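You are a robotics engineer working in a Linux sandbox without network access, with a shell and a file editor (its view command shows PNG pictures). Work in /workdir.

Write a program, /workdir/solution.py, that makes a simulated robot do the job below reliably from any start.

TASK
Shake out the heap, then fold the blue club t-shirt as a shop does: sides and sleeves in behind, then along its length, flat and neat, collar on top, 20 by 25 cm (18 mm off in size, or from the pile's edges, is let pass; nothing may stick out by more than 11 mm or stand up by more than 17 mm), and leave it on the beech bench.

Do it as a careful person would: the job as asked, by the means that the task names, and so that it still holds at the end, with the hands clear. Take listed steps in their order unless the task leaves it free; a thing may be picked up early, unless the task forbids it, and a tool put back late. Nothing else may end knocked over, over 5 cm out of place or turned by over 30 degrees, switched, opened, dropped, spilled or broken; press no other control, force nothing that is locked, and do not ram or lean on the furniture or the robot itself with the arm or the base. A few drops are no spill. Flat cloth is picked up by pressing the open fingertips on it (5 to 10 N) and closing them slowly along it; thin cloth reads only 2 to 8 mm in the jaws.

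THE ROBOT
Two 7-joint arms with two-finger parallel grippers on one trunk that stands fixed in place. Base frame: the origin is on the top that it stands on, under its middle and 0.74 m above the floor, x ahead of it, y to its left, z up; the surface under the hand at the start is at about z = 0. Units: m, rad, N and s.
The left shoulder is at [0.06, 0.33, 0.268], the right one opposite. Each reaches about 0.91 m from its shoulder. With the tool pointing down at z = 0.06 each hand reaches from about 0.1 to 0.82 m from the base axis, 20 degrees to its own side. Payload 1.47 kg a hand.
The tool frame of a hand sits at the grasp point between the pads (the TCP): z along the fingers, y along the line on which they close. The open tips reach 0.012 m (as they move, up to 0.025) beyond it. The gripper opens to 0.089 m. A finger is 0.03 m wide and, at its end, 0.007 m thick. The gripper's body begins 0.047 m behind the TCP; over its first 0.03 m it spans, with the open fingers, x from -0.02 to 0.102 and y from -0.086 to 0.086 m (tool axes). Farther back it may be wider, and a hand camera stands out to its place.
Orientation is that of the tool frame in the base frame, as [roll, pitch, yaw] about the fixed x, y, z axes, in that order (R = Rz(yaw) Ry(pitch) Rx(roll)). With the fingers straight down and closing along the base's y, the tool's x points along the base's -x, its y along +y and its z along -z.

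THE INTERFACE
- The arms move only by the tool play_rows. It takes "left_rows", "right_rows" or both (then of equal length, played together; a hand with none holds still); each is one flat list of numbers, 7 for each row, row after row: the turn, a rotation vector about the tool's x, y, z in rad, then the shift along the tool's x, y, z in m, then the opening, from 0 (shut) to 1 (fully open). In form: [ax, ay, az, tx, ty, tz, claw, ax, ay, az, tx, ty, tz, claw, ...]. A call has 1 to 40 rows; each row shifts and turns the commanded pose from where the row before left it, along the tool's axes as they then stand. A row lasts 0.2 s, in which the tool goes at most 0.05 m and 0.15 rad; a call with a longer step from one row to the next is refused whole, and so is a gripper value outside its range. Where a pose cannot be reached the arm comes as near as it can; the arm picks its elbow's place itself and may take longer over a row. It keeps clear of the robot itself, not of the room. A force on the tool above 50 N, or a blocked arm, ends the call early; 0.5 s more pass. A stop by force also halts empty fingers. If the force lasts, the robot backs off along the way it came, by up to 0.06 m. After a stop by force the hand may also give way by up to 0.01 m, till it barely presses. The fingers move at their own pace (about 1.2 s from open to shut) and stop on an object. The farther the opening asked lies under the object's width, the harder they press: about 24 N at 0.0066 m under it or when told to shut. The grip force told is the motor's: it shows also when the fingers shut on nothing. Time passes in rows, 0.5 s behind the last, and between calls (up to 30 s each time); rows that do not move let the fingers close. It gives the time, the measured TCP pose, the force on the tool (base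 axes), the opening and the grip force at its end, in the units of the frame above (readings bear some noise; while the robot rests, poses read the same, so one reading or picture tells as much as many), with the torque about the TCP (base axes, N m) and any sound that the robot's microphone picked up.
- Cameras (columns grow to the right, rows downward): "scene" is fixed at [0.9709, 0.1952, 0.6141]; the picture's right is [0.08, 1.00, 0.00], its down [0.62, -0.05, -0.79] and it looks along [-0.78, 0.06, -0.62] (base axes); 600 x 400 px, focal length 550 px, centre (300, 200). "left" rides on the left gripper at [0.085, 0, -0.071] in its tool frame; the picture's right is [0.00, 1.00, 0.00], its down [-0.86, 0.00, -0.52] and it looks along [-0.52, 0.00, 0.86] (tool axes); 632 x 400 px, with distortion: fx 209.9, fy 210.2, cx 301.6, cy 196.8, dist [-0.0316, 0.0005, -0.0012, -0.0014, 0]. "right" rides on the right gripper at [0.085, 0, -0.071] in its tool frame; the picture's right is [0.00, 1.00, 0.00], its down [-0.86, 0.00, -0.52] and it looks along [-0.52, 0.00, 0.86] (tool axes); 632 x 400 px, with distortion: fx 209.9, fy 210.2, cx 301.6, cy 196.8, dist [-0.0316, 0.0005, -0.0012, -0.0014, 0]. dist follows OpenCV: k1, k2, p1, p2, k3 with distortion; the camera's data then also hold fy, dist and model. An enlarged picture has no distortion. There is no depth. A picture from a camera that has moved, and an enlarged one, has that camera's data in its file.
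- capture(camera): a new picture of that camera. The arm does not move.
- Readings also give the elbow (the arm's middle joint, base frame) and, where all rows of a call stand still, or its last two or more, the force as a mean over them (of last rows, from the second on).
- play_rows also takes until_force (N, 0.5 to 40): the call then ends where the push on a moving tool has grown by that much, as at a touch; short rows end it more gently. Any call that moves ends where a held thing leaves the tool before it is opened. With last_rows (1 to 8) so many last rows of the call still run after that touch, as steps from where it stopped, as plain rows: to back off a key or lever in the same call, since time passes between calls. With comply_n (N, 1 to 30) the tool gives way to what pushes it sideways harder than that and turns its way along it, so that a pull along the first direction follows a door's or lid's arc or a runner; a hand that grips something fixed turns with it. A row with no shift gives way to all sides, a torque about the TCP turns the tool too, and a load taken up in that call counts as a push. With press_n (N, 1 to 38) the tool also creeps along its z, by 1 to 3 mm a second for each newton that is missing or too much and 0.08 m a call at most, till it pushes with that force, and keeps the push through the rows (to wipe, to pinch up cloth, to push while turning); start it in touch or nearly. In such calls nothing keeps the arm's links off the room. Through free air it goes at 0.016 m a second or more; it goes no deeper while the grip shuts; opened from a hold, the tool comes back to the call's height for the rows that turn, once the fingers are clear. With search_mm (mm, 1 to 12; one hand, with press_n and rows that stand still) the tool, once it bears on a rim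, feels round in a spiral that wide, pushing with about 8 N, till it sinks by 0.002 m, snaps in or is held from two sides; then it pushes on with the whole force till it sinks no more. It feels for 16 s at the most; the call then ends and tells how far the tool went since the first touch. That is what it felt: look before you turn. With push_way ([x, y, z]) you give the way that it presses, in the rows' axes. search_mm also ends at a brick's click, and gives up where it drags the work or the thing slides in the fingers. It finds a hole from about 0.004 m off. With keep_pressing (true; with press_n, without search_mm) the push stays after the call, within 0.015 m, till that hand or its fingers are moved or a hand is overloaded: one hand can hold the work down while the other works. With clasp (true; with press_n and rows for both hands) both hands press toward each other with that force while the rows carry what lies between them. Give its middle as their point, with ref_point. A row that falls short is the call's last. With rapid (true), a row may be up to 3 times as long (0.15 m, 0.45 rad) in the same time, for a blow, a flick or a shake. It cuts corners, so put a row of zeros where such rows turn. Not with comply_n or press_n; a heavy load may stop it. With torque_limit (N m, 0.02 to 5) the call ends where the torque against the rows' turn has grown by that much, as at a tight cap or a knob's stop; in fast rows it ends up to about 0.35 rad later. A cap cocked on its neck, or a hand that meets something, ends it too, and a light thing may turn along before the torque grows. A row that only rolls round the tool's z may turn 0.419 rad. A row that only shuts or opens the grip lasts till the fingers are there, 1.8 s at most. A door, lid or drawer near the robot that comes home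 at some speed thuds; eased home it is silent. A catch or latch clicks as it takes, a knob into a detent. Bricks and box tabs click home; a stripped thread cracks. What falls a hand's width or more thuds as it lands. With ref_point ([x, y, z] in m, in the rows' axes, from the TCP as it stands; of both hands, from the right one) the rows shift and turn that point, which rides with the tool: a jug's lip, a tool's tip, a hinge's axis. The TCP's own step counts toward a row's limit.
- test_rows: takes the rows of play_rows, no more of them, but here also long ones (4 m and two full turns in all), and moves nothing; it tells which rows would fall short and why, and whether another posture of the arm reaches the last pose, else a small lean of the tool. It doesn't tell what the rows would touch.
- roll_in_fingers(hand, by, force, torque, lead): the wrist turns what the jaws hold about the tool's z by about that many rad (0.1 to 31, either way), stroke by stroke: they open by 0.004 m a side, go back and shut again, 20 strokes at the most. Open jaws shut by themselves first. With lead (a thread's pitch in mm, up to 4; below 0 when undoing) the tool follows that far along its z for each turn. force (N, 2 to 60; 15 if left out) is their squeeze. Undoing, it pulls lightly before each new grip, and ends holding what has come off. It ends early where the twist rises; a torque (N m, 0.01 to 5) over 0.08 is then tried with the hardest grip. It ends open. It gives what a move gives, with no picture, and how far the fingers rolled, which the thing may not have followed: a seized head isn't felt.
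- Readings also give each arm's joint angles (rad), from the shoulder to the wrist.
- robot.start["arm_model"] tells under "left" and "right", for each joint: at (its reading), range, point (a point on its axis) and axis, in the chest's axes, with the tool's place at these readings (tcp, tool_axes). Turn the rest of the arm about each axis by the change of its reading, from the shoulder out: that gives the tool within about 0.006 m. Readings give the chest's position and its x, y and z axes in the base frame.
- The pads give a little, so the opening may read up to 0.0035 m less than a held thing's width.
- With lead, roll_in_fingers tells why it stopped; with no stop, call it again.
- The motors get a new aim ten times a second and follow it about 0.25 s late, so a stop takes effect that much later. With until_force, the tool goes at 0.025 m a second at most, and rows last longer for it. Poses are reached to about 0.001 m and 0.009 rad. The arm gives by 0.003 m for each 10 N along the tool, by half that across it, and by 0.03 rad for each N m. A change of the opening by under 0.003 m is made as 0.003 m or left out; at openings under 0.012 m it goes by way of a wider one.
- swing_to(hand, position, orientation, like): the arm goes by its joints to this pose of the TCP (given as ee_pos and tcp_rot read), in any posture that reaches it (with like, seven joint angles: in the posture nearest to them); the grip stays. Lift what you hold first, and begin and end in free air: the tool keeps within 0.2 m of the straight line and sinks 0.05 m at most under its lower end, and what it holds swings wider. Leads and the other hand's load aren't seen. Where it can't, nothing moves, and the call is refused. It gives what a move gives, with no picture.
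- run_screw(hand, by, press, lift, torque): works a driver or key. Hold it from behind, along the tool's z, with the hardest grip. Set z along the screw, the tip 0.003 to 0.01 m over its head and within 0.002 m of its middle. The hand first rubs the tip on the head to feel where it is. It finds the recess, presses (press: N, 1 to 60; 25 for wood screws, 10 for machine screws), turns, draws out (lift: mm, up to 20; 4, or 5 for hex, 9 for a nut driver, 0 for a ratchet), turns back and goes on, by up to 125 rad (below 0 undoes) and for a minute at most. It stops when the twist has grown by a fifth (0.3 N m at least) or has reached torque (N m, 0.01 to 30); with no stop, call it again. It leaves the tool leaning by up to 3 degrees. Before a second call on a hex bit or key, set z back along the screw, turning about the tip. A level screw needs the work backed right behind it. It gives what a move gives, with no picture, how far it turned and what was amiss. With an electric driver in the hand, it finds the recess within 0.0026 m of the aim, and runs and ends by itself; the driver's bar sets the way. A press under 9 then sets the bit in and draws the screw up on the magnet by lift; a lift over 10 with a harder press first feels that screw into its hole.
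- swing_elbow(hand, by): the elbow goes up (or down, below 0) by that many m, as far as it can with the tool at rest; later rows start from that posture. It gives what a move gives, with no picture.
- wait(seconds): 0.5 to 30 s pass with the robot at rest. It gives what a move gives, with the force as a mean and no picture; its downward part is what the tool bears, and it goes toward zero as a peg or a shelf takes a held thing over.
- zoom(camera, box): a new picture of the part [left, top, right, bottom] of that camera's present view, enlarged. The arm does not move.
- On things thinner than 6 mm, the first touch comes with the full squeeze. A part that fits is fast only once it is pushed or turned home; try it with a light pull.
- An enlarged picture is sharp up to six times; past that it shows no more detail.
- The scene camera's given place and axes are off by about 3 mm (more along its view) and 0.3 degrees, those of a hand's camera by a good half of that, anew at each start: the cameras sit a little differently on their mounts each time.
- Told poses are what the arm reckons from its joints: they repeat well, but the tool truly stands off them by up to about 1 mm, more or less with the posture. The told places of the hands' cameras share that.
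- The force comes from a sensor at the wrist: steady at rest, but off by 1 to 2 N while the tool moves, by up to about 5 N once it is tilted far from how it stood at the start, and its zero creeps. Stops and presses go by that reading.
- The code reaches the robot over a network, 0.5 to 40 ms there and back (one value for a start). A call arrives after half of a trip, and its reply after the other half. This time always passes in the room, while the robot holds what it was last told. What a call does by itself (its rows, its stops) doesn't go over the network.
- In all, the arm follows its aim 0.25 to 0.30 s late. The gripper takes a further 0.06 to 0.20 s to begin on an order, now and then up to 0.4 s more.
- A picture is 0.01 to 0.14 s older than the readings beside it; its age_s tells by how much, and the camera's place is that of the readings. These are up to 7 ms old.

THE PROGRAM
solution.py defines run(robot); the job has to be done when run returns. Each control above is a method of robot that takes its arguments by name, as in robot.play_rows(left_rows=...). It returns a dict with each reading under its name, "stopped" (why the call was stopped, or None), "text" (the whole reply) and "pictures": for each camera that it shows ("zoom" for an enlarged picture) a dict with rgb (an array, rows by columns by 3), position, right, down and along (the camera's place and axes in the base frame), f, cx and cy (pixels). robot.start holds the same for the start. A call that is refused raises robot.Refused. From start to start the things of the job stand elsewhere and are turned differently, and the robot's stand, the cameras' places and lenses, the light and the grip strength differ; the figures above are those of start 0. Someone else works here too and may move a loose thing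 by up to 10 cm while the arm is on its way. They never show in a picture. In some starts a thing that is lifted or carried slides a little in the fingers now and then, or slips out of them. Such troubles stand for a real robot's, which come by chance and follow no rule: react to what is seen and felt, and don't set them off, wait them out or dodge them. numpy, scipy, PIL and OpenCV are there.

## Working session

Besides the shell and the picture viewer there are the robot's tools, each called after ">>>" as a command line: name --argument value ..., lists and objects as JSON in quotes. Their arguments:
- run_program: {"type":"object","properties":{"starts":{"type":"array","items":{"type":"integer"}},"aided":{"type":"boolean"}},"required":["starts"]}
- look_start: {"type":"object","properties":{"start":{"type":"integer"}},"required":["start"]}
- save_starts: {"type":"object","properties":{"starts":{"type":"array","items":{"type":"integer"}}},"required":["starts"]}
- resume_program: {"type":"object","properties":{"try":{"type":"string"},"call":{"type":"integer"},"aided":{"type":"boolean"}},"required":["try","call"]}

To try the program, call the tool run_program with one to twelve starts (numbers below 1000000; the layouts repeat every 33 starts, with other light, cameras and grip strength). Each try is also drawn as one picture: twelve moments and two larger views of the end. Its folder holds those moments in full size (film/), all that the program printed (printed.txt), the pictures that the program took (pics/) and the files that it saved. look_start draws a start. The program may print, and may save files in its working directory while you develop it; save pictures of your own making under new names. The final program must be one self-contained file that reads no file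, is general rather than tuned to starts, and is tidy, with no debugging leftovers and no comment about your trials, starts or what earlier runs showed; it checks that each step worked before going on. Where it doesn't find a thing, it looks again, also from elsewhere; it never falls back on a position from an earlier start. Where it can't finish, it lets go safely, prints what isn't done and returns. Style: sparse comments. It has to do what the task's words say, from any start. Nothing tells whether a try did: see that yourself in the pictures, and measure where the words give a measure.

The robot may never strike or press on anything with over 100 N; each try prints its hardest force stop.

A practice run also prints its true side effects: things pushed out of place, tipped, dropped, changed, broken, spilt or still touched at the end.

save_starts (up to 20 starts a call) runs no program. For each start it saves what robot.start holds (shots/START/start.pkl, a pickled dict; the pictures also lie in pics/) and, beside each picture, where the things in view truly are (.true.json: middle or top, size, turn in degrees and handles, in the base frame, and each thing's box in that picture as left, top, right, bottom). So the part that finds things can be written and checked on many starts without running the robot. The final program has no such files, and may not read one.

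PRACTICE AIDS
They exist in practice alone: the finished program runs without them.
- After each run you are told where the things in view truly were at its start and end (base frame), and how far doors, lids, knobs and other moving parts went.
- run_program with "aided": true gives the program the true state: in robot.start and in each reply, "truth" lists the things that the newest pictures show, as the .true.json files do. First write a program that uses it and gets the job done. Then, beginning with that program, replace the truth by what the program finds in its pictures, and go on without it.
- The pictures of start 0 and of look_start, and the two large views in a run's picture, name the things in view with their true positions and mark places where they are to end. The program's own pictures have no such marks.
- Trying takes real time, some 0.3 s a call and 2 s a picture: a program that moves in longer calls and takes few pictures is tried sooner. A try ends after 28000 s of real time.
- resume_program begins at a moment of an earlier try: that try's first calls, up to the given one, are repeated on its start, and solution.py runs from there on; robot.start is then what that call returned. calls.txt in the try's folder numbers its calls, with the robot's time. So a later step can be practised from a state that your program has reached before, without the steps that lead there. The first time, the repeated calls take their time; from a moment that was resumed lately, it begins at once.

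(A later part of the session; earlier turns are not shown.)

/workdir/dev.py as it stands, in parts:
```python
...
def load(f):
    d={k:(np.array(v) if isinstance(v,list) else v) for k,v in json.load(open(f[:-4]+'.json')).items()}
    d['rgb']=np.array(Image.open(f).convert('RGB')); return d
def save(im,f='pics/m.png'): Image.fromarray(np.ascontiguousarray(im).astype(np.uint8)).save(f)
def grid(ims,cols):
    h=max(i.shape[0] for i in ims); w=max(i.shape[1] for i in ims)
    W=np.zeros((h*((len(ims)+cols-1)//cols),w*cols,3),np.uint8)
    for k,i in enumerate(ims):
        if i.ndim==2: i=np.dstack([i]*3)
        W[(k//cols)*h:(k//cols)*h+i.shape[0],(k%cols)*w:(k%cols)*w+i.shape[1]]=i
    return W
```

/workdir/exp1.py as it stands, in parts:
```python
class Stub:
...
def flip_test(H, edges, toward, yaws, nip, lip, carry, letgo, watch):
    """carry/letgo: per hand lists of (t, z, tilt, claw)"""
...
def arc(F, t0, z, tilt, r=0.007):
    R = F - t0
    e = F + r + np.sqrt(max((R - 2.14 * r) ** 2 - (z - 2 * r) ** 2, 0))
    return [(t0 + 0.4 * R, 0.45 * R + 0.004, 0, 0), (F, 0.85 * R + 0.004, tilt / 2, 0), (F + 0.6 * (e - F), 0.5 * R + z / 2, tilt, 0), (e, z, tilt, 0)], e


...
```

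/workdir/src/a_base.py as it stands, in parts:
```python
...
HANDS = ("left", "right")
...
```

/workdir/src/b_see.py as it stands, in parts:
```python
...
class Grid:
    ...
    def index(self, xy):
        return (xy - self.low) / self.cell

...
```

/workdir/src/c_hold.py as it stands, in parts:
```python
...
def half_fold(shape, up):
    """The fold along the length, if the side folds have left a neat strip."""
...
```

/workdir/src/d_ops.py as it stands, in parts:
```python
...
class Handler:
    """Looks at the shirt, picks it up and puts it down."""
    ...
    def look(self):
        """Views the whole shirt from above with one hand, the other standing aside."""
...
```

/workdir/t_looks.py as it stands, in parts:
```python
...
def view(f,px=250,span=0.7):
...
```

```bash
cd /workdir; cat src/b_see.py src/b_tee.py
```

```text
WORLD = (-0.3, -0.9), (0.95, 0.9)
TUB, TUB_Z = np.array([0.296, 0.226]), 0.085
Corner = namedtuple("Corner", "xy out turn")


def project(pic, points):
    d = points - pic["position"]
    depth = np.maximum(d @ pic["along"], 1e-3)
    x, y = d @ pic["right"] / depth, d @ pic["down"] / depth
    if "dist" in pic:
        k1, k2, p1, p2, _ = pic["dist"]
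        r2 = np.minimum(x * x + y * y, 6.0)
        k = 1 + k1 * r2 + k2 * r2 * r2
        x, y = x * k + 2 * p1 * x * y + p2 * (r2 + 2 * x * x), y * k + p1 * (r2 + 2 * y * y) + 2 * p2 * x * y
    return np.stack([pic["f"] * x + pic["cx"], pic.get("fy", pic["f"]) * y + pic["cy"]], -1)


class Grid:
    """Square cells on the bench's plane; rows run along x, columns along y."""

    def __init__(self, low, high, cell):
        self.low, self.cell = np.array(low, float), cell
        self.shape = tuple(np.ceil((np.array(high) - self.low) / cell).astype(int))

    def points(self):
        return self.xy(np.moveaxis(np.indices(self.shape, np.float32), 0, -1))

    def xy(self, index):
        return self.low + index * self.cell

    def index(self, xy):
        return (xy - self.low) / self.cell

    def at(self, field, xy):
        i = np.rint(self.index(xy)).astype(int)
        return field[np.clip(i[..., 0], 0, self.shape[0] - 1), np.clip(i[..., 1], 0, self.shape[1] - 1)]

    def pixels(self, pic, z=0.0):
        xy = self.points()
        return (project(pic, np.dstack([xy, np.full(self.shape, z)])) - 0.5).astype(np.float32)

    def depth(self, mask):
        """Signed distance into the mask."""
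        return (ndimage.distance_transform_edt(mask) - ndimage.distance_transform_edt(~mask)) * self.cell


def sample(image, pixels):
    return cv2.remap(image, pixels[..., 0], pixels[..., 1], cv2.INTER_LINEAR)


def disc(radius):
    return cv2.getStructuringElement(cv2.MORPH_ELLIPSE, (2 * radius + 1, 2 * radius + 1))


def morph(mask, operation, radius):
    return cv2.morphologyEx(mask.astype(np.uint8), operation, disc(radius)) > 0


def largest(mask):
    labels, count = ndimage.label(mask)
    return labels == 1 + np.argmax(np.bincount(labels.ravel())[1:]) if count else mask


def logs(rgb, blur):
    return np.log(cv2.GaussianBlur(rgb.astype(np.float32), (0, 0), blur) + 4)


def blueness(rgb, blur=0.8):
    light = logs(rgb, blur)
    return light[..., 2] - light[..., 0]


def past_fingers(pic):
    """Where a hand's camera sees past its own open gripper."""
    mask = np.ones(pic["rgb"].shape[:2], np.uint8)
    outline = [(0, 400), (0, 385), (110, 315), (195, 222), (228, 222), (235, 275), (195, 342), (412, 342),
               (370, 275), (375, 222), (408, 222), (490, 315), (632, 385), (632, 400)]
    cv2.fillPoly(mask, [np.array(outline)], 0)
    return mask


def find_tub(pics, allowed, known=None):
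    """Fits the tub's bright rim round a pale inside: (match, middle, turn), and the match at the known place."""
    grid = Grid(*WORLD, 0.004) if known is None else Grid(known[0] - 0.34, known[0] + 0.34, 0.004)
    rim, pale, count = (np.zeros(grid.shape, np.float32) for _ in range(3))
    for pic in pics:
        pixels = grid.pixels(pic, TUB_Z)
        seen = sample(past_fingers(pic), pixels) > 0
        light = logs(pic["rgb"], 0.7)[..., 2]
        ridge = np.clip(light - cv2.morphologyEx(light, cv2.MORPH_OPEN, disc(3)), 0, 0.15) / 0.15
        blue = sample(blueness(pic["rgb"], 2), pixels)
        wood = np.percentile(blue[seen], 30) if seen.any() else 0
        rim += seen * sample(ridge, pixels)
        pale += seen * (blue > wood + 0.2) * (blue < wood + 0.8)
        count += seen
    rim, pale = cv2.GaussianBlur(rim / np.maximum(count, 1), (0, 0), 0.8), pale / np.maximum(count, 1)
    offsets = (np.moveaxis(np.indices((111, 111)), 0, -1) - 55) * grid.cell
    best, stayed, possible = (-np.inf, None, None), 0, allowed(grid.points())
    for turn in np.radians(np.arange(0, 180, 2)):
        out = beyond_tub(offsets, turn)
        line, inside, round_it = np.exp(-(out / 0.003) ** 2), out < -0.04, (out > 0.01) & (out < 0.025)
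        score = possible * (cv2.filter2D(rim, -1, line / line.sum() - round_it / round_it.sum())
                            + 0.3 * cv2.filter2D(pale, -1, inside / inside.sum() - round_it / round_it.sum()))
        i = np.unravel_index(np.argmax(score), score.shape)
        if score[i] > best[0]:
            best = score[i], grid.xy(np.array(i)), turn
        if known is not None and abs(np.sin(turn - known[1])) < 0.05:
            stayed = max(stayed, score[norm(grid.points() - known[0]) < 0.01].max())
    return best, stayed


def beyond_tub(offsets, turn):
    return (np.abs(offsets @ np.array([way(turn), perp(way(turn))]).T) - TUB / 2).max(-1)


def surfaces(pic, grid, shirt):
    """Where a picture shows the bench's wood or the shirt, the floor's redder wood, and other things."""
    pixels = grid.pixels(pic)
    light = sample(logs(pic["rgb"], 1.2), pixels)
    seen = (sample(past_fingers(pic), pixels) > 0) & (light[..., 0] > np.log(30))
    rg, gb = light[..., 0] - light[..., 1], light[..., 1] - light[..., 2]
    blue, outside = seen & (rg + gb < -0.15), -grid.depth(shirt)
    ring = seen & (outside > 0.02) & (outside < 0.12) & (gb > 0.15)
    if ring.sum() < 100:
        return np.zeros((3, *grid.shape), bool)
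    ring &= gb > 0.7 * np.percentile(gb[ring], 80)
    tint = gb - np.median(gb[ring])
    red = rg - 0.5 * gb
    red = cv2.GaussianBlur(red - np.median(red[ring]), (0, 0), 1.2)
    wood = seen & (tint > -0.13) & (tint < 0.2) & (red < 0.04) & (red > -0.08)
    floor = seen & (tint > -0.1) & (tint < 0.3) & (red >= 0.04) & (red < 0.25)
    return np.array([wood | blue, morph(floor, cv2.MORPH_OPEN, 2), seen & ~wood & ~floor & ~blue])


def blue_cells(pic, grid):
    pixels = grid.pixels(pic, 0.004)
    return (sample(blueness(pic["rgb"]), pixels) > 0.15) & (sample(past_fingers(pic), pixels) > 0)


class Bench:
    """A map of the bench: where cloth may lie, and what the hands must keep off."""

    def __init__(self, pics, earlier=None):
        grid = self.grid = Grid(*WORLD, 0.005)
        xy = grid.points()
        self.shirt = largest(morph(sum(blue_cells(pic, grid) for pic in pics) >= 2, cv2.MORPH_OPEN, 1))
        if self.shirt.sum() * grid.cell ** 2 < 0.006:
            raise Trouble("the shirt is not in view")
        votes = np.array([surfaces(pic, grid, self.shirt) for pic in pics])
        hull = cv2.convexHull(np.argwhere(self.open_top(votes))[:, ::-1].astype(np.int32))
        self.top = earlier.top if earlier else cv2.fillConvexPoly(np.zeros(grid.shape, np.uint8), hull, 1) > 0
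        self.top_field, self.shunned = grid.depth(self.top), earlier.shunned if earlier else []
        (match, *place), _ = find_tub(pics, self.holds_tub)
        note("TUB", match, place[0], np.degrees(place[1]))  # dev
        self.tub, self.tub_home = place if match > 0.17 else None, earlier and earlier.tub_home
        self.body = (norm(xy) < 0.06) | (norm(xy - SHOULDER["left"]) < 0.07) | (norm(xy - SHOULDER["right"]) < 0.07)
        taken = self.body.copy()
        if self.tub:
            taken |= beyond_tub(xy - place[0], place[1]) < 0.004
            for vote, pic in zip(votes, pics):
                ray = (pic["position"][:2] - xy) / pic["position"][2]
                vote &= np.min([beyond_tub(xy + z * ray - place[0], place[1]) for z in (0, TUB_Z / 2, TUB_Z)], 0) > 0.006
        free = self.open_top(votes)
        void = morph(~free & votes[:, :2].any((0, 1)), cv2.MORPH_OPEN, 7)
        self.free, self.solid = free & self.top & ~taken, morph(~free & ~void, cv2.MORPH_OPEN, 2) | taken
        self.wall_field = grid.depth(~morph(self.solid & ~self.top, cv2.MORPH_OPEN, 8))
        self.room_field, self.air_field = grid.depth(self.free), grid.depth(~self.solid)

    def open_top(self, votes):
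        wood, floor, other = votes.sum(0)
        free = morph((2 * wood > other) & (wood > floor), cv2.MORPH_CLOSE, 2) | self.shirt
        labels, _ = ndimage.label(morph(free, cv2.MORPH_OPEN, 5))
        return labels == 1 + np.bincount(labels[self.shirt], minlength=2)[1:].argmax()

    def holds_tub(self, xy):
        return self.grid.at(self.top_field, xy) > 0.08

    def tub_places(self):
        """Where the tub could be slid to in a straight line without meeting anything."""
        middle, turn = self.tub
        xy = self.grid.points()
        clear = (self.free | (beyond_tub(xy - middle, turn) < 0.08)) & self.top & ~self.shirt & ~self.body
        offsets = (np.moveaxis(np.indices((91, 91)), 0, -1) - 45) * self.grid.cell
        fits = cv2.erode(clear.astype(np.uint8), (beyond_tub(offsets, turn) < 0.005).astype(np.uint8), borderValue=0) > 0
        places = xy[::3, ::3][fits[::3, ::3]]
        fits |= norm(xy - middle) < 0.04
        return places[self.grid.at(fits, middle + np.linspace(0, 1, 20)[:, None, None] * (places - middle)).all(0)]

    def tub_moved(self, pics):
        if self.tub is None:
            return False
        (match, middle, _), stayed = find_tub(pics, self.holds_tub, self.tub)
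        note("  tub check", match, stayed, middle - self.tub[0])  # dev
        return match > 0.2 and stayed < 0.65 * match

    def room(self, xy):
        return self.grid.at(self.room_field, xy)

    def air(self, xy):
        return self.grid.at(self.air_field, xy)

    def wall(self, xy):
        return self.grid.at(self.wall_field, xy)


def hem_offset(pic, hem, toward):
    """How far beyond its expected place the end of the folded strip lies; None if that does not show."""
    along, across = np.arange(-0.08, 0.06, 0.001), np.arange(-0.07, 0.07, 0.004)
    xy = hem + along[:, None, None] * toward + col(across) * perp(toward)
    pixels = project(pic, np.dstack([xy, np.full(xy.shape[:2], 0.006)])) - 0.5
    blue = sample(blueness(pic["rgb"]), pixels.astype(np.float32))
    cloth, wood = np.median(blue[:15]), np.median(blue[-10:])
    ends = along[0] + 0.001 * (blue > (cloth + wood) / 2).sum(0)
    note("  hem", cloth, wood, np.percentile(ends, (0, 20, 50, 80, 100)))  # dev
    if cloth > wood + 0.5 and np.ptp(np.percentile(ends, (20, 80))) < 0.02:
        return np.median(ends)


class Shape:
    """The shirt as seen from above: its mask, and its outline anticlockwise in steps of STEP."""
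    STEP = 0.002

    def __init__(self, whole, tiles):
        coarse = Grid(*WORLD, 0.004)
        xy = coarse.points()[self.find(whole, coarse)]
        grid = self.grid = Grid(xy.min(0) - 0.03, xy.max(0) + 0.03, 0.0005)
        total = sample(whole["rgb"], grid.pixels(whole, 0.004)).astype(np.float32) * 1e-3
        weight = np.full(grid.shape, 1e-3, np.float32)
        for tile in tiles:
            pixels = grid.pixels(tile, 0.004)
            rows, cols = tile["rgb"].shape[:2]
            inside = np.minimum(np.minimum(pixels[..., 0], cols - 1 - pixels[..., 0]),
                                np.minimum(pixels[..., 1], rows - 1 - pixels[..., 1]))
            share = np.clip((inside - 2) / 20, 0, 1)
            total += sample(tile["rgb"], pixels) * share[..., None]
            weight += share
        self.rgb = total / weight[..., None]
        self.blue = blueness(self.rgb, 1.5)
        level = np.percentile(self.blue, 90) * 0.5 + np.percentile(self.blue, 10) * 0.5
        mask = largest(morph(morph(self.blue > level, cv2.MORPH_OPEN, 2), cv2.MORPH_CLOSE, 8))
        self.mask = ndimage.binary_fill_holes(mask)
        self.area = self.mask.sum() * grid.cell ** 2
        self.middle = grid.xy(np.array(ndimage.center_of_mass(self.mask)))
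        self.depth_field = grid.depth(self.mask)
        ring = cv2.findContours(self.mask.astype(np.uint8), cv2.RETR_EXTERNAL, cv2.CHAIN_APPROX_NONE)[0][0]
        ring = ndimage.gaussian_filter1d(grid.xy(ring[:, 0, ::-1]), 3, axis=0, mode="wrap")
        if dot(perp(ring), np.roll(ring, -1, 0)).sum() < 0:
            ring = ring[::-1]
        self.outline = resample(ring, self.STEP)
        self.out = outward(self.outline, 3)
        self.corners = self.find_corners()
        xy, inside = grid.points()[::8, ::8], self.depth_field[::8, ::8] > 0.004
        light = logs(self.rgb, 1.5)
        tint = light[::8, ::8] - np.median(light[self.mask], 0)
        self.cells = xy[::2, ::2][inside[::2, ::2]]
        self.orange = xy[inside & (tint[..., 0] > 0.35) & (tint[..., 2] < 0.02)]
        self.white = xy[inside & (tint[..., 0] > 0.5) & (tint[..., 2] > 0.1)]

    @staticmethod
    def find(pic, grid):
        mask = largest(morph(blue_cells(pic, grid), cv2.MORPH_OPEN, 1))
        if mask.sum() * grid.cell ** 2 < 0.006:
            raise Trouble("the shirt is not in view")
        return mask

    def depth(self, xy):
        return self.grid.at(self.depth_field, xy)

    def find_corners(self, reach=0.03, least=0.6):
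        k = int(reach / self.STEP)
        before = unit(self.outline - np.roll(self.outline, k, 0))
        after = unit(np.roll(self.outline, -k, 0) - self.outline)
        turn = wrap(heading(after) - heading(before))
        peaks = np.flatnonzero((turn >= min(least, turn.max())) & (turn == ndimage.maximum_filter1d(turn, k + 1, mode="wrap")))
        return [Corner(self.outline[i], unit(before[i] - after[i]), turn[i]) for i in peaks]


class Box:
    """The rectangle that a folded shirt fills, with up toward the collar, and how neatly it does."""

    def __init__(self, shape, up):
        turn = heading(up)
        for slack in (0.6, 0.2, 0.1):
            off = wrap(4 * (heading(shape.out) - turn)) / 4
            turn += np.average(off, weights=np.exp(-(off / slack) ** 2))
        self.up, self.right = way(turn), -perp(way(turn))
        own, out = (v @ np.array([self.right, self.up]).T for v in (shape.outline, shape.out))
        edges = [s * own[s * out[:, k] > min(0.8, 0.9 * (s * out[:, k]).max()), k] for k in (0, 1) for s in (-1, 1)]
        left, right, low, high = (np.percentile(e, 60) for e in edges)
        self.size = np.array([left + right, low + high])
        self.middle = (right - left) / 2 * self.right + (high - low) / 2 * self.up
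        self.outline = own - [(right - left) / 2, (high - low) / 2]
        self.proud = np.r_[-self.outline.min(0), self.outline.max(0)] - np.tile(self.size / 2, 2)
        self.filled = shape.area / self.size.prod()

    def at(self, u, v):
        return self.middle + u * self.right + v * self.up


def resample(points, step):
    run = np.r_[0, np.cumsum(norm(np.diff(points, axis=0)))]
    return np.stack([np.interp(np.arange(0, run[-1], step), run, points[:, k]) for k in (0, 1)], 1)


def outward(ring, reach):
    return -perp(unit(np.roll(ring, -reach, 0) - np.roll(ring, reach, 0)))


def mirrored(half):
    return np.r_[half, half[::-1] * [-1, 1]]


# The shirt laid flat, as (across, up from the middle of the hem).
HEM, ARMPIT, CUFF, SLEEVE, SEAM, COLLAR, NECK = map(np.array, (
    (0.177, 0), (0.177, 0.291), (0.211, 0.279), (0.267, 0.371), (0.149, 0.451), (0.053, 0.494), (0, 0.477)))
TEE = mirrored(np.array([(0, 0), HEM, ARMPIT, CUFF, SLEEVE, SEAM, (0.066, 0.478), COLLAR, (0.027, 0.481), NECK]))
TEE_AREA = 0.181
TEE_RING = resample(TEE, 0.006)
TEE_OUT = outward(TEE_RING, 1)
TEE_GRID = Grid((-0.6, -0.4), (0.6, 0.9), 0.004)
TEE_DEPTH = TEE_GRID.depth(cv2.fillPoly(np.zeros(TEE_GRID.shape, np.uint8), [np.rint(TEE_GRID.index(TEE)[:, ::-1]).astype(int)], 1) > 0)


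def on_print(uv):
    """How near points of the front lie to its lettering and to its rings."""
    text = norm(np.maximum(np.abs(uv - [0, 0.269]) - [0.07, 0.013], 0))
    rings = np.abs(norm(np.abs(uv - [0, 0.349]) - 0.028) - 0.02)
    cross = norm(np.maximum(np.abs(uv - [0, 0.349]) - 0.03, 0))
    return np.minimum(text, cross + 0.004), rings


class Tee:
    """The flat shirt's outline put at some place and turn on what is seen."""

    def __init__(self, hem, up, right, front=False):
        self.hem, self.up, self.right, self.front = hem, up, right, front

    def other_side(self):
        return Tee(self.hem, self.up, -self.right, self.front)

    def at(self, uv):
        return self.hem + self.turned(uv)

    def turned(self, uv):
        uv = np.asarray(uv)
        return uv[..., :1] * self.right + uv[..., 1:] * self.up

    def own(self, xy):
        return (xy - self.hem) @ np.array([self.right, self.up]).T

    def match(self, shape, part, slack):
        """For points of the outline: how well the seen outline runs along them, and where."""
        points, out = self.at(TEE_RING[part]), self.turned(TEE_OUT[part])
        ring, ring_out = shape.outline[::2], shape.out[::2]
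        misfit = (norm(points[:, None] - ring) / slack) ** 2 + (1 - out @ ring_out.T) / 0.1
        i = misfit.argmin(1)
        return np.exp(-0.5 * misfit[np.arange(len(i)), i]), ring[i]

    def snug(self, shape, part=slice(None), slacks=(0.02, 0.015, 0.01, 0.01)):
        tee = self
        for slack in slacks:
            weight, seen = tee.match(shape, part, slack)
            points, out = tee.at(TEE_RING[part]), tee.turned(TEE_OUT[part])
            pivot = points.mean(0)
            rows = np.c_[out, dot(perp(points - pivot), out) / 0.1]
            step = np.linalg.solve(rows.T * weight @ rows + 0.5 * np.eye(3), rows.T * weight @ dot(seen - points, out))
            turn = step[2] / 0.1
            spin = np.array([way(turn), perp(way(turn))])
            tee = Tee(pivot + step[:2] + (tee.hem - pivot) @ spin, tee.up @ spin, tee.right @ spin, tee.front)
        return tee

    def rate(self, shape):
        self.fits = self.match(shape, slice(None), 0.01)[0]
        self.spill = (TEE_GRID.at(TEE_DEPTH, self.own(shape.cells)) < -0.015).mean() * shape.area
        white, orange = on_print(self.own(shape.white))[0], on_print(self.own(shape.orange))[1]
        self.printed = (np.exp(-(white / 0.01) ** 2).sum() + np.exp(-(orange / 0.008) ** 2).sum()) * 0.004 ** 2
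        self.front = self.printed > 0.0003
        self.score = (0.006 * (self.fits * np.where(TEE_RING[:, 1] > 0.27, 1.3, 1)).sum() - 12 * self.spill
                      + 150 * self.printed)
        return self.score


def recognise(shape):
    """The place of the flat outline that explains the picture best."""
    grid = Grid(shape.middle - 0.6, shape.middle + 0.6, 0.008)
    ring, out = shape.outline[::3], shape.out[::3]
    found = []
    for turn in np.radians(np.arange(0, 360, 5)):
        tee = Tee(np.zeros(2), way(turn), -perp(way(turn)))
        i, j = np.nonzero(out @ tee.turned(TEE_OUT).T > 0.96)
        cells = np.clip(np.rint(grid.index(ring[i] - tee.at(TEE_RING[j]))).astype(int), 0, min(grid.shape) - 1)
        votes = np.zeros(grid.shape, np.float32)
        np.add.at(votes, tuple(cells.T), 1)
        votes = cv2.GaussianBlur(votes, (0, 0), 1.2)
        peaks = np.argwhere((votes == ndimage.maximum_filter(votes, 5)) & (votes > 0.4 * votes.max()))
        for peak in sorted(peaks, key=lambda p: -votes[tuple(p)])[:6]:
            found.append(Tee(grid.xy(peak), tee.up, tee.right))
    found = [tee.snug(shape) for tee in sorted(found, key=lambda t: -t.rate(shape))[:30]]
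    return max(found, key=lambda t: t.rate(shape))
```

```bash
cd /workdir; cat exp1.py; cat bexp.sh; cat build.sh; ls runs; ls runs/016*
```

```text
class Stub:
    tub = None
    def tub_moved(self, pics): return False


def snap(arms, xy, half=(60, 40)):
    pic = SCENE[0] if SCENE else arms.picture("scene")
    SCENE[:] = [pic]
    c = np.clip(project(pic, np.r_[xy, 0.02]), half, (600 - half[0], 400 - half[1]))
    arms.zoom("scene", [*(c - half), *(c + half)])
SCENE = []


def flip_test(H, edges, toward, yaws, nip, lip, carry, letgo, watch):
    """carry/letgo: per hand lists of (t, z, tilt, claw)"""
    arms = H.arms
    def at(h, t, z, tilt, claw): return pose(edges[h] + t * toward, z, yaws[h], -tilt * toward, claw)
    grips = {h: Grip(edges[h] + (lip + nip / 2) * toward, perp(toward), nip / 2 * toward, claw=nip / 0.089) for h in HANDS}
    arms.play({h: [lifted(arms.pose(h), claw=nip / 0.089)] for h in HANDS})
    H.pinch({h: at(h, lip + nip / 2, 0.008, 0, nip / 0.089) for h in HANDS}, grips)
    for stage, step in [(carry, 0.03), *letgo]:
        arms.move({h: [at(h, *w) for w in stage[h]] for h in HANDS}, step)
        if watch is not None: snap(arms, watch)
        [arms.picture(h) for h in HANDS]


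def arc(F, t0, z, tilt, r=0.007):
    R = F - t0
    e = F + r + np.sqrt(max((R - 2.14 * r) ** 2 - (z - 2 * r) ** 2, 0))
    return [(t0 + 0.4 * R, 0.45 * R + 0.004, 0, 0), (F, 0.85 * R + 0.004, tilt / 2, 0), (F + 0.6 * (e - F), 0.5 * R + z / 2, tilt, 0), (e, z, tilt, 0)], e


def run(robot):
    H = Handler(robot); H.bench = Stub()
    edges = {"left": np.array([0.574, 0.179]), "right": np.array([0.23, 0.093])}
    toward = np.array([-0.01, -1.0])
    F = {"left": 0.155, "right": 0.072}
    nip, lip, tilt = 0.03, 0.004, 0.55
    Z = {"left": 0.034, "right": 0.022}
    A = {h: arc(F[h], nip + lip, Z[h], tilt) for h in HANDS}
    letgo = [({h: [(A[h][1], Z[h], tilt, 0.22)] for h in HANDS}, 0.03),
             ({h: [(A[h][1] + 0.05, Z[h] + 0.008, tilt, 0.22), (A[h][1] + 0.06, 0.16, 0, 0.22)] for h in HANDS}, 0.025)]
    flip_test(H, edges, toward, dict.fromkeys(HANDS, -0.01), nip, lip, {h: A[h][0] for h in HANDS}, letgo, np.array([0.24, 0.0]))
    H.spot = np.array([0.45, -0.08])
    shape = H.look()
    half_fold(shape, np.array([1.0, 0]))
#!/bin/sh
cd /workdir && cat src/a_base.py src/b_see.py src/b_tee.py src/c_plan.py src/c_hold.py src/d_ops.py $1 > solution.py && python -c "import ast;ast.parse(open('solution.py').read())"
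#!/bin/sh
cd /workdir && cat src/a_base.py src/b_see.py src/b_tee.py src/c_plan.py src/c_hold.py src/d_ops.py src/e_main.py > solution.py
002_start1
004_start0
005_start0
005_start13
005_start14
005_start9
006_start0
006_start1
006_start10
006_start14
006_start19
006_start2
006_start28
006_start29
006_start3
006_start31
006_start32
006_start8
007_start1
007_start12
007_start14
007_start19
007_start29
007_start3
007_start31
007_start32
008_start0
008_start1
008_start12
008_start13
008_start2
008_start3
008_start4
008_start5
008_start6
008_start7
008_start8
008_start9
009_start0
010_start1
011_start0
011_start1
011_start13
011_start2
012_start0
012_start1
012_start12
012_start13
012_start14
012_start2
012_start3
012_start4
012_start5
012_start6
012_start7
012_start9
013_start10
013_start11
013_start16
013_start18
013_start19
013_start20
013_start21
013_start23
013_start25
013_start26
013_start28
013_start32
014_start10
014_start11
014_start14
014_start19
014_start2
014_start21
014_start25
014_start26
014_start28
014_start3
014_start32
014_start6
015_start0
015_start1
015_start10
015_start11
015_start14
015_start2
015_start26
015_start28
015_start3
015_start4
015_start7
015_start9
016_start1
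calls.txt
film
film.png
log.txt
printed.txt
solution.py
```

```bash
cd /workdir; cat runs/016_start1/log.txt | cut -c1-400; tail -30 runs/016_start1/calls.txt | cut -c1-200; ls runs/015_start1 runs/015_start1/pics | head -80; cat t_seq.py t_big.py
```

```text
[1009]    play 327.0 1 {} l [0.574, 0.162, 0.16] 0.029 [0.2, -0.4, 0.0] [0.3, 0.3, -0.0, 1.8, 0.0, 1.0, 0.3] 0.18 r [0.23, 0.076, 0.16] 0.03 [-0.7, 0.0, -0.4] [1.1, -0.0, 0.1, 2.2, 0.0, 1.0, 1.2] 0.07 
[1014]    play 328.5 4 {} l [0.573, 0.161, 0.008] 0.029 [0.2, -0.5, 0.0] [0.3, 0.5, -0.0, 1.9, 0.0, 0.7, 0.3] 0.24 r [0.229, 0.073, 0.008] 0.03 [-1.3, 0.1, -0.1] [1.1, 0.3, 0.0, 2.4, -0.0, 0.5, 1.2] 0.11 
[1037]    play 331.1 7 {'press_n': 7} l [0.576, 0.146, 0.003] 0.003 [-0.4, 1.6, 6.7] [0.4, 0.5, -0.0, 1.9, -0.0, 0.7, 0.3] 0.24 r [0.231, 0.06, 0.002] 0.003 [-0.5, 0.1, 5.4] [1.1, 0.2, 0.0, 2.4, -0.0, 0.5, 1.2] 0.11 
[1064]    play 333.7 12 {} l [0.569, -0.039, 0.077] 0.002 [0.6, -0.6, -0.4] [0.8, 1.3, -0.1, 0.4, -0.3, 1.8, 0.7] 0.27 r [0.229, 0.002, 0.027] 0.003 [-1.0, 0.3, 0.0] [1.1, -0.0, 0.0, 2.7, 1.9, 0.2, -0.7] 0.08 
[1064]    !! ['left hand out of reach, approached as far as the arm can: row 9 (row 9: the arm is stretched; short by 0.006 m and 0.017 rad)']
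156 290.9 s test_rows
157 292.5 s play_rows
158 298.9 s play_rows
159 301.7 s play_rows
160 303.6 s play_rows
161 303.6 s capture
162 309.4 s play_rows
163 309.5 s capture
164 309.5 s capture
165 309.6 s capture
166 311.8 s play_rows
167 315.7 s swing_to
168 318.0 s swing_to
169 319.6 s play_rows
170 319.7 s capture
171 319.7 s zoom
172 319.8 s zoom
173 319.8 s zoom
174 319.9 s zoom
175 319.9 s zoom
176 319.9 s zoom
177 320.4 s capture
178 321.1 s capture
179 321.1 s zoom
180 322.7 s swing_to
181 325.2 s swing_to
182 327.0 s play_rows
183 328.5 s play_rows
184 331.1 s play_rows
185 333.7 s play_rows
runs/015_start1:
calls.txt
film
film.png
log.txt
look01.pkl
look02.pkl
look02_125.png
look03.pkl
look03_125.png
look04.pkl
look04_125.png
look05.pkl
look05_125.png
look06.pkl
look06_125.png
look07.pkl
look07_125.png
look08.pkl
look08_125.png
look09.pkl
look09_125.png
look10.pkl
look10_125.png
look11.pkl
look11_125.png
look12.pkl
look12_125.png
look13.pkl
look13_125.png
look14.pkl
look14_125.png
look15.pkl
look15_125.png
look16.pkl
look16_125.png
look17.pkl
look17_125.png
look18.pkl
look18_125.png
look19.pkl
look19_125.png
pics
printed.txt
solution.py

runs/015_start1/pics:
000_left.json
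000_left.png
000_right.json
000_right.png
000_scene.json
000_scene.png
004_left.json
004_left.png
005_right.json
005_right.png
008_left.json
008_left.png
009_right.json
009_right.png
013_left.json
013_left.png
014_right.json
014_right.png
018_left.json
018_left.png
019_zoom.json
019_zoom.png
020_right.json
020_right.png
038_left.json
038_left.png
039_zoom.json
039_zoom.png
040_zoom.json
040_zoom.png
041_right.json
041_right.png
054_scene.json
from t_looks import *
import re
def ops(d):
    out={}; cur=None
    for l in open(d+'/log.txt'):
        m=re.search(r'LOOK (\d+)',l)
        if m: cur=int(m.group(1)); out[cur]=''
        m=re.search(r'DID (\w+)',l)
        if m: out[cur]+=m.group(1)
        if 'TROUBLE' in l and cur: out[cur]+='!'
        m=re.search(r'  tee ([-\d.]+) (\w+)',l)
        if m: out[cur]+='%.2f%s '%(float(m.group(1)),m.group(2)[0])
    return out
def cached(f,px):
    c=f[:-4]+'_%d.png'%px
    if os.path.exists(c): return cv2.imread(c)[...,::-1].copy()
    im=view(f,px); cv2.imwrite(c,im[...,::-1]); return im
if __name__=='__main__':
    px=int(sys.argv[1]); cols=int(sys.argv[2]); first=int(sys.argv[3]); ims=[]
    for d in sys.argv[4:]:
        o=ops(d); row=[]
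        for f in sorted(glob.glob(d+'/look??.pkl'))[first:]:
            im=cached(f,px); cv2.putText(im,o.get(int(f[-6:-4]),''),(2,px-5),0,.45,(255,255,0),1); row.append(im)
        ims+=row+[row[0]*0]*(-len(row)%cols)
    save(grid(ims,cols))
from t_looks import *
px=int(sys.argv[1]); span=float(sys.argv[2]); cols=int(sys.argv[3])
fs=[a if a.endswith('.pkl') else 'runs/%s_start%s/look%02d.pkl'%(*a.split(':')[:2],int(a.split(':')[2])) for a in sys.argv[4:]]
save(grid([view(f,px,span) for f in fs],cols))
```

```bash
cd /workdir; grep -n "DID\|STRIP\|PILE\|FIRST\|GOOD" runs/015_start1/log.txt | cut -c1-260; grep -n "LOOK" runs/015_start1/log.txt | cut -c1-60; python t_big.py 500 0.6 3 015:1:11 015:1:12 015:1:13 015:1:14 015:1:15 015:1:16
```

```text
24:[295] DID cone 48.9 
44:[559] DID blind 83.7 
194:[1787] DID first 322.9 {'nip': 0.022, 'lip': 0.006, 'wipe': 0.04, 'high': 0.008, 'loose': 0.4, 'wipe1': 0.025}
202:[1808] FIRST 0.926 0.004 [-0.09, -0.096] 0.008 [0.266, 0.364]
211:[1924] DID second 348.3 {'nip': 0.022, 'lip': 0.006, 'wipe': 0.04, 'high': 0, 'loose': 0.4, 'wipe1': 0.025}
218:[1944] STRIP [0.209, 0.481] [0.004, 0.004, 0.006, 0.011] 0.989 [[-0.108, 0.11], [-0.105, 0.106], [-0.103, 0.104], [-0.101, 0.101], [-0.1, 0.103]]
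230:[2168] DID half 377.7 {'nip': 0.04, 'lip': 0.006, 'wipe': 0.04, 'high': 0, 'loose': 0.2, 'wipe1': 0.04}
236:[2186] PILE [0.218, 0.227] [0.004, 0.012, 0.001, 0.004] 1.002 260 88
249:[2407] DID cone 409.1 
267:[2591] DID cone 438.9 
287:[2830] DID blind 474.4 
310:[3088] DID blind 513.5 
335:[3350] DID side 551.5 
412:[3940] DID blind 675.9 
433:[4153] DID blind 713.8 
458:[4396] DID side 751.0 
11:[63] LOOK 1 25.6 left area 0.031 [{}, {'top_z': 0.088, 'o
28:[311] LOOK 2 56.0 left area 0.059 [{}, {'top_z': 0.061, '
48:[577] LOOK 3 91.3 right area 0.113 [{}, {'top_z': 0.028, 
77:[818] LOOK 4 133.0 right area 0.139 [{}, {'top_z': 0.037,
104:[1112] LOOK 5 179.5 right area 0.132 [{}, {'top_z': 0.02
176:[1518] LOOK 6 287.1 right area 0.141 [{}, {'top_z': 0.02
198:[1803] LOOK 7 330.6 left area 0.136 [{}, {'top_z': 0.019
215:[1940] LOOK 8 354.2 right area 0.099 [{}, {'top_z': 0.02
234:[2182] LOOK 9 385.5 left area 0.05 [{}, {'top_z': 0.039,
253:[2419] LOOK 10 415.6 right area 0.05 [{}, {'top_z': 0.05
271:[2605] LOOK 11 446.4 right area 0.074 [{}, {'top_z': 0.0
293:[2844] LOOK 12 482.2 right area 0.075 [{}, {'top_z': 0.0
314:[3102] LOOK 13 519.7 right area 0.164 [{}, {'top_z': 0.0
339:[3364] LOOK 14 557.8 left area 0.141 [{}, {'top_z': 0.02
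396:[3739] LOOK 15 649.0 left area 0.06 [{}, {'top_z': 0.044
416:[3951] LOOK 16 683.0 right area 0.075 [{}, {'top_z': 0.0
437:[4167] LOOK 17 719.4 right area 0.138 [{}, {'top_z': 0.0
462:[4410] LOOK 18 758.1 right area 0.133 [{}, {'top_z': 0.0
493:[4642] LOOK 19 803.6 right area 0.145 [{}, {'top_z': 0.0
```

```bash
cd /workdir; python t_big.py 500 0.6 3 015:1:7 015:1:8 015:1:9
```

```text
(no output)
```

View /workdir/pics/m.png

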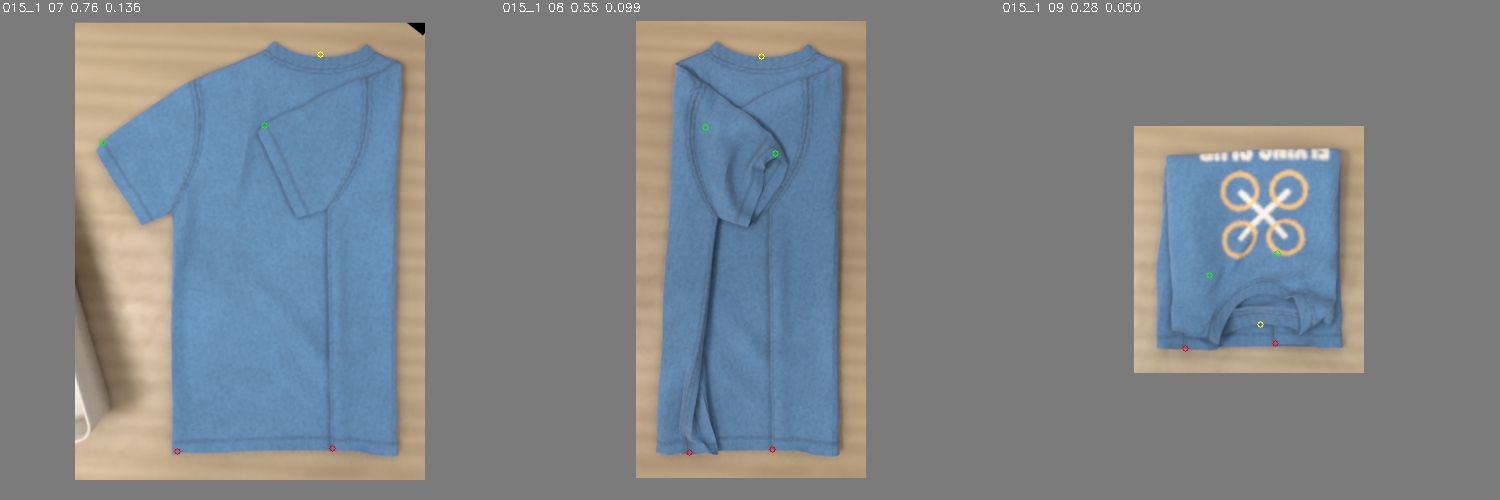

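```bash
cd /workdir; python - <<'E'
import re
s=open('exp1.py').read()
i=s.index('def run(robot)')
open('exp0.py','w').write(s[:i])
E
cat > mkexp.sh <<'E'
#!/bin/sh
cd /workdir && cat exp0.py - > exp_cur.py && ./bexp.sh exp_cur.py
E
chmod +x mkexp.sh
cat > t_exp.py <<'E'
from t_looks import *
d=sorted(glob.glob('runs/*'))[-1] if len(sys.argv)<2 else sys.argv[1]
print(d)
for l in open(d+'/log.txt'):
    if any(k in l for k in ('STRIP','PILE','LOOK','!!','hem','EXP')): print(l[:420].rstrip())
ims=[]
for f in sorted(glob.glob(d+'/pics/*_zoom.json')):
    j=json.load(open(f))
    im=cv2.imread(f[:-4]+'png')[...,::-1]
    if im.shape[:2]==(400,600): ims.append(cv2.resize(im,(450,300)))
top=grid(ims[-6:],2) if ims else np.zeros((600,10,3),np.uint8)
looks=[view(f,max(600,top.shape[0]),0.55) for f in sorted(glob.glob(d+'/look??.pkl'))[-1:]]
H=max(x.shape[0] for x in [top]+looks)
save(np.hstack([np.pad(x,((0,H-x.shape[0]),(0,0),(0,0))) for x in [top]+looks]))
E
cat t_looks.py dev.py
./mkexp.sh <<'E'
def run(robot):
    H = Handler(robot); H.bench = Stub()
    edges = {"left": np.array([0.574, 0.179]), "right": np.array([0.23, 0.093])}
    toward = np.array([-0.01, -1.0])
    F = {"left": 0.155, "right": 0.072}
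    nip, lip, tilt = 0.03, 0.004, 0
    Z = {"left": 0.034, "right": 0.024}
    A = {h: arc(F[h], nip + lip, Z[h], tilt) for h in HANDS}
    letgo = [({h: [(A[h][1], Z[h], tilt, 0.22)] for h in HANDS}, 0.03),
             ({h: [(A[h][1] + 0.03, Z[h], tilt, 0.22)] for h in HANDS}, 0.02),
             ({h: [(A[h][1] + 0.06, Z[h], tilt, 0.22), (A[h][1] + 0.06, 0.16, 0, 0.22)] for h in HANDS}, 0.03)]
    flip_test(H, edges, toward, dict.fromkeys(HANDS, -0.01), nip, lip, {h: A[h][0] for h in HANDS}, letgo, np.array([0.24, 0.0]))
    H.spot = np.array([0.45, -0.08])
    shape = H.look()
    half_fold(shape, np.array([1.0, 0]))
E
```

```text
from dev import *
import sys,time,os
exec(''.join(open(f'src/{f}.py').read() for f in ('a_base','b_see','b_tee')).replace('open("log.txt", "a")','sys.stdout'))
def shirt(T):
    T=T["things"] if isinstance(T,dict) else T
    return ([t for t in T if "t-shirt" in t["name"]] or [None])[0]
def view(f,px=250,span=0.7):
    c=f[:-4]+'_shape.npz'
    whole,tiles,T=pickle.load(open(f,'rb'))[:3]
    s=Shape(whole,tiles)
    mid=(s.outline.min(0)+s.outline.max(0))/2
    g=Grid(mid-span/2,mid+span/2,span/px)
    i=s.grid.index(g.points()).astype(np.float32)
    k=span/px/s.grid.cell
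    im=cv2.remap(cv2.GaussianBlur(s.rgb,(0,0),k/3),i[...,1],i[...,0],cv2.INTER_LINEAR,borderValue=(90,90,90))
    im=np.ascontiguousarray(np.clip((im/255)**0.7*255,0,255).astype(np.uint8)[::-1,::-1])
    P=lambda p: tuple(int(x) for x in (np.array(g.shape)-1-g.index(np.array(p[:2])))[::-1])
    t=shirt(T) if T else None
    if t:
        for p,c in zip(t['own_corners']+[t['neck']],[(255,0,0),(255,0,0),(0,255,0),(0,255,0),(255,255,0)]): cv2.circle(im,P(p),3,c,1)
    cv2.putText(im,f.split('/')[1].replace('start','')+' '+f[-6:-4]+(' %.2f'%t['lies_open'] if t else '')+' %.3f'%s.area,(2,11),0,.4,(255,255,255),1)
    return im
if __name__=='__main__':
    px=int(sys.argv[1]); rows=[]
    for d in sys.argv[2:]:
        rows.append([view(f,px) for f in sorted(glob.glob(d+'/look*.pkl'))])
    n=min(max(map(len,rows)),8)
    save(grid([r[i] if i<len(r) else r[0]*0 for r in rows for i in range(max(map(len,rows)))],max(map(len,rows))))
import json,glob,pickle,numpy as np,cv2
from PIL import Image
def load(f):
    d={k:(np.array(v) if isinstance(v,list) else v) for k,v in json.load(open(f[:-4]+'.json')).items()}
    d['rgb']=np.array(Image.open(f).convert('RGB')); return d
def save(im,f='pics/m.png'): Image.fromarray(np.ascontiguousarray(im).astype(np.uint8)).save(f)
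def grid(ims,cols):
    h=max(i.shape[0] for i in ims); w=max(i.shape[1] for i in ims)
    W=np.zeros((h*((len(ims)+cols-1)//cols),w*cols,3),np.uint8)
    for k,i in enumerate(ims):
        if i.ndim==2: i=np.dstack([i]*3)
        W[(k//cols)*h:(k//cols)*h+i.shape[0],(k%cols)*w:(k%cols)*w+i.shape[1]]=i
    return W
```

>>> resume_program --try "015_start1" --call 181 --aided true

```text
start 1: the program ran to its end; ended at 346 s after 31 calls; force stops 0; side effects: none; picture: runs/017_start1/film.png
truly, at the start (base frame, m): beech bench top [0.352, -0.135, 0.0], turned 90.0 degrees; blue club t-shirt middle [0.108, -0.142, 0.03], its own corners (two of the hem, then the upper outer ends) [[0.186, -0.126, 0.002], [0.105, -0.111, 0.005], [0.08, -0.06, 0.001], [0.197, -0.197, 0.001]], the middle of its top edge [0.009, -0.164, 0.009], 17% lying open; landing pad middle [0.307, -0.563, 0.024], its own corners [[0.316, -0.569, 0.001], [0.233, -0.475, 0.01], [0.296, -0.512, 0.09], [0.411, -0.677, 0.001]], 19% lying open; shirt tub middle [0.368, 0.315, 0.043], turned -163.0 degrees
truly, at the end (base frame, m): beech bench top [0.352, -0.135, 0.0], turned 90.0 degrees; blue club t-shirt middle [0.463, -0.077, 0.007], its own corners (two of the hem, then the upper outer ends) [[0.214, -0.111, 0.017], [0.208, -0.01, 0.019], [0.557, -0.083, 0.023], [0.596, -0.024, 0.006]], the middle of its top edge [0.683, -0.083, 0.002], 55% lying open; shirt tub middle [0.368, 0.315, 0.043], turned -163.0 degrees
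```

```bash
cd /workdir; python t_exp.py
```

```text
runs/017_start1
[115] LOOK 1 345.2 right area 0.1 [{}, {'top_z': 0.03, 'own_corners': [[0.214, -0.111, 0.017], [0.208, -0.01, 0.019], [0.557, -0.083, 0.023], [0.596, -0.024, 0.006]], 'lies_open': 0.55, 'neck': [0.683, -0.083, 0.002]}, {'centre': [0.368, 0.315, 0.043]}]
[117] STRIP [0.212, 0.478] [0.001, 0.008, 0.004, 0.012] 0.991 [[-0.106, 0.109], [-0.107, 0.107], [-0.106, 0.105], [-0.104, 0.103], [-0.1, 0.105]]
```

View /workdir/pics/m.png

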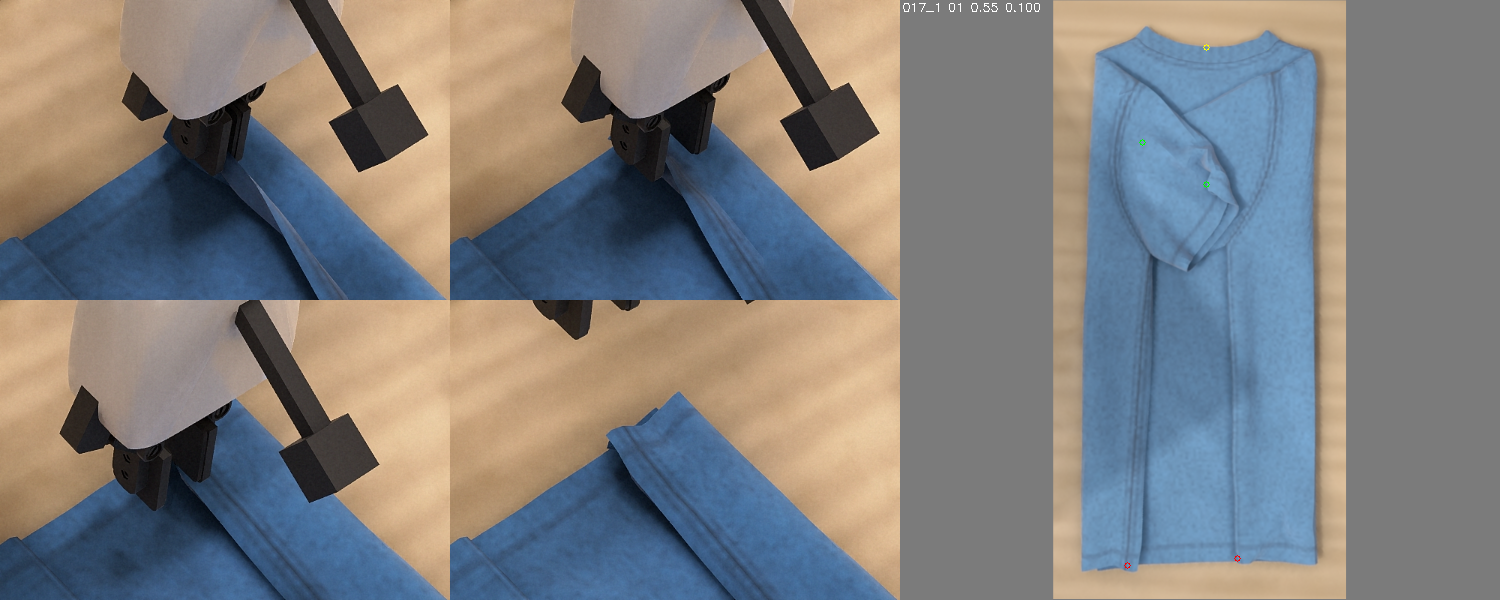

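```bash
cd /workdir; ls runs/017_start1/pics | grep png | tail -30; python - <<'E'
from dev import *
fs=sorted(glob.glob('runs/017_start1/pics/*_left.png'))[-5:]
print(fs)
ims=[cv2.resize(load(f)['rgb'][120:330,170:450],None,fx=2,fy=2,interpolation=cv2.INTER_CUBIC) for f in fs]
save(grid([np.clip((i/255)**.6*255,0,255).astype(np.uint8) for i in ims[:4]],2))
E
```

```text
220_scene.png
221_zoom.png
222_left.png
223_right.png
225_zoom.png
226_left.png
227_right.png
229_zoom.png
230_left.png
231_right.png
233_zoom.png
234_left.png
235_right.png
239_right.png
240_zoom.png
241_zoom.png
242_zoom.png
243_zoom.png
244_zoom.png
245_zoom.png
246_left.png
['runs/017_start1/pics/222_left.png', 'runs/017_start1/pics/226_left.png', 'runs/017_start1/pics/230_left.png', 'runs/017_start1/pics/234_left.png', 'runs/017_start1/pics/246_left.png']
```

View /workdir/pics/m.png

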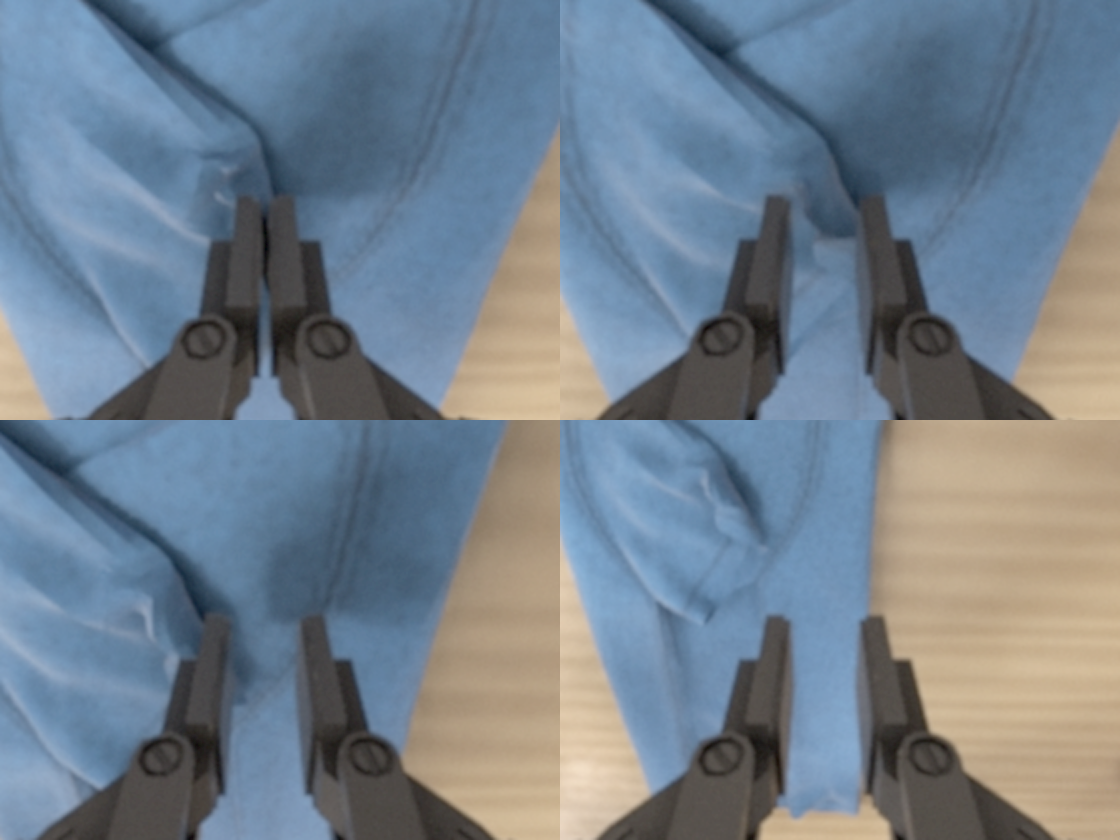

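```bash
cd /workdir; ./mkexp.sh <<'E'
def run(robot):
    H = Handler(robot); H.bench = Stub()
    edges = {"left": np.array([0.574, 0.179]), "right": np.array([0.23, 0.093])}
    toward = np.array([-0.01, -1.0])
    F = {"left": 0.163, "right": 0.08}
    nip, lip, tilt = 0.03, 0.004, 0
    Z = {"left": 0.018, "right": 0.014}
    A = {h: arc(F[h], nip + lip, Z[h], tilt) for h in HANDS}
    letgo = [({h: [(A[h][1] + 0.006, Z[h], tilt, 0.18)] for h in HANDS}, 0.03),
             ({h: [(A[h][1] + 0.035, Z[h], tilt, 0.18)] for h in HANDS}, 0.015),
             ({h: [(A[h][1] + 0.065, Z[h] + 0.003, tilt, 0.18), (A[h][1] + 0.07, 0.16, 0, 0.18)] for h in HANDS}, 0.02)]
    flip_test(H, edges, toward, dict.fromkeys(HANDS, -0.01), nip, lip, {h: A[h][0] for h in HANDS}, letgo, np.array([0.24, 0.0]))
    H.spot = np.array([0.45, -0.08])
    shape = H.look()
    half_fold(shape, np.array([1.0, 0]))
E
cat > t_exp.py <<'E'
from t_looks import *
d=sorted(glob.glob('runs/*'))[-1] if len(sys.argv)<2 else sys.argv[1]
print(d)
for l in open(d+'/log.txt'):
    if any(k in l for k in ('STRIP','PILE','LOOK','!!','hem','EXP')): print(l[:420].rstrip())
ims=[]
zs=[f for f in sorted(glob.glob(d+'/pics/*_zoom.png')) if Image.open(f).size==(600,400)][-4:]
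for f in zs:
    ims.append(cv2.resize(cv2.imread(f)[...,::-1],(270,180),interpolation=cv2.INTER_AREA))
for f in zs:
    g=f[:-12]+'%03d_left.png'%(int(f[-12:-9])+1)
    if os.path.exists(g): ims.append(np.clip((load(g)['rgb'][130:310,165:435]/255)**.6*255,0,255).astype(np.uint8))
top=grid(ims,4) if ims else np.zeros((600,10,3),np.uint8)
looks=[view(f,500,0.55)[:,:] for f in sorted(glob.glob(d+'/look??.pkl'))[-1:]]
H=max(x.shape[0] for x in [top]+looks)
save(np.hstack([np.pad(x,((0,H-x.shape[0]),(0,0),(0,0))) for x in [top]+looks]))
E
```

```text
(no output)
```

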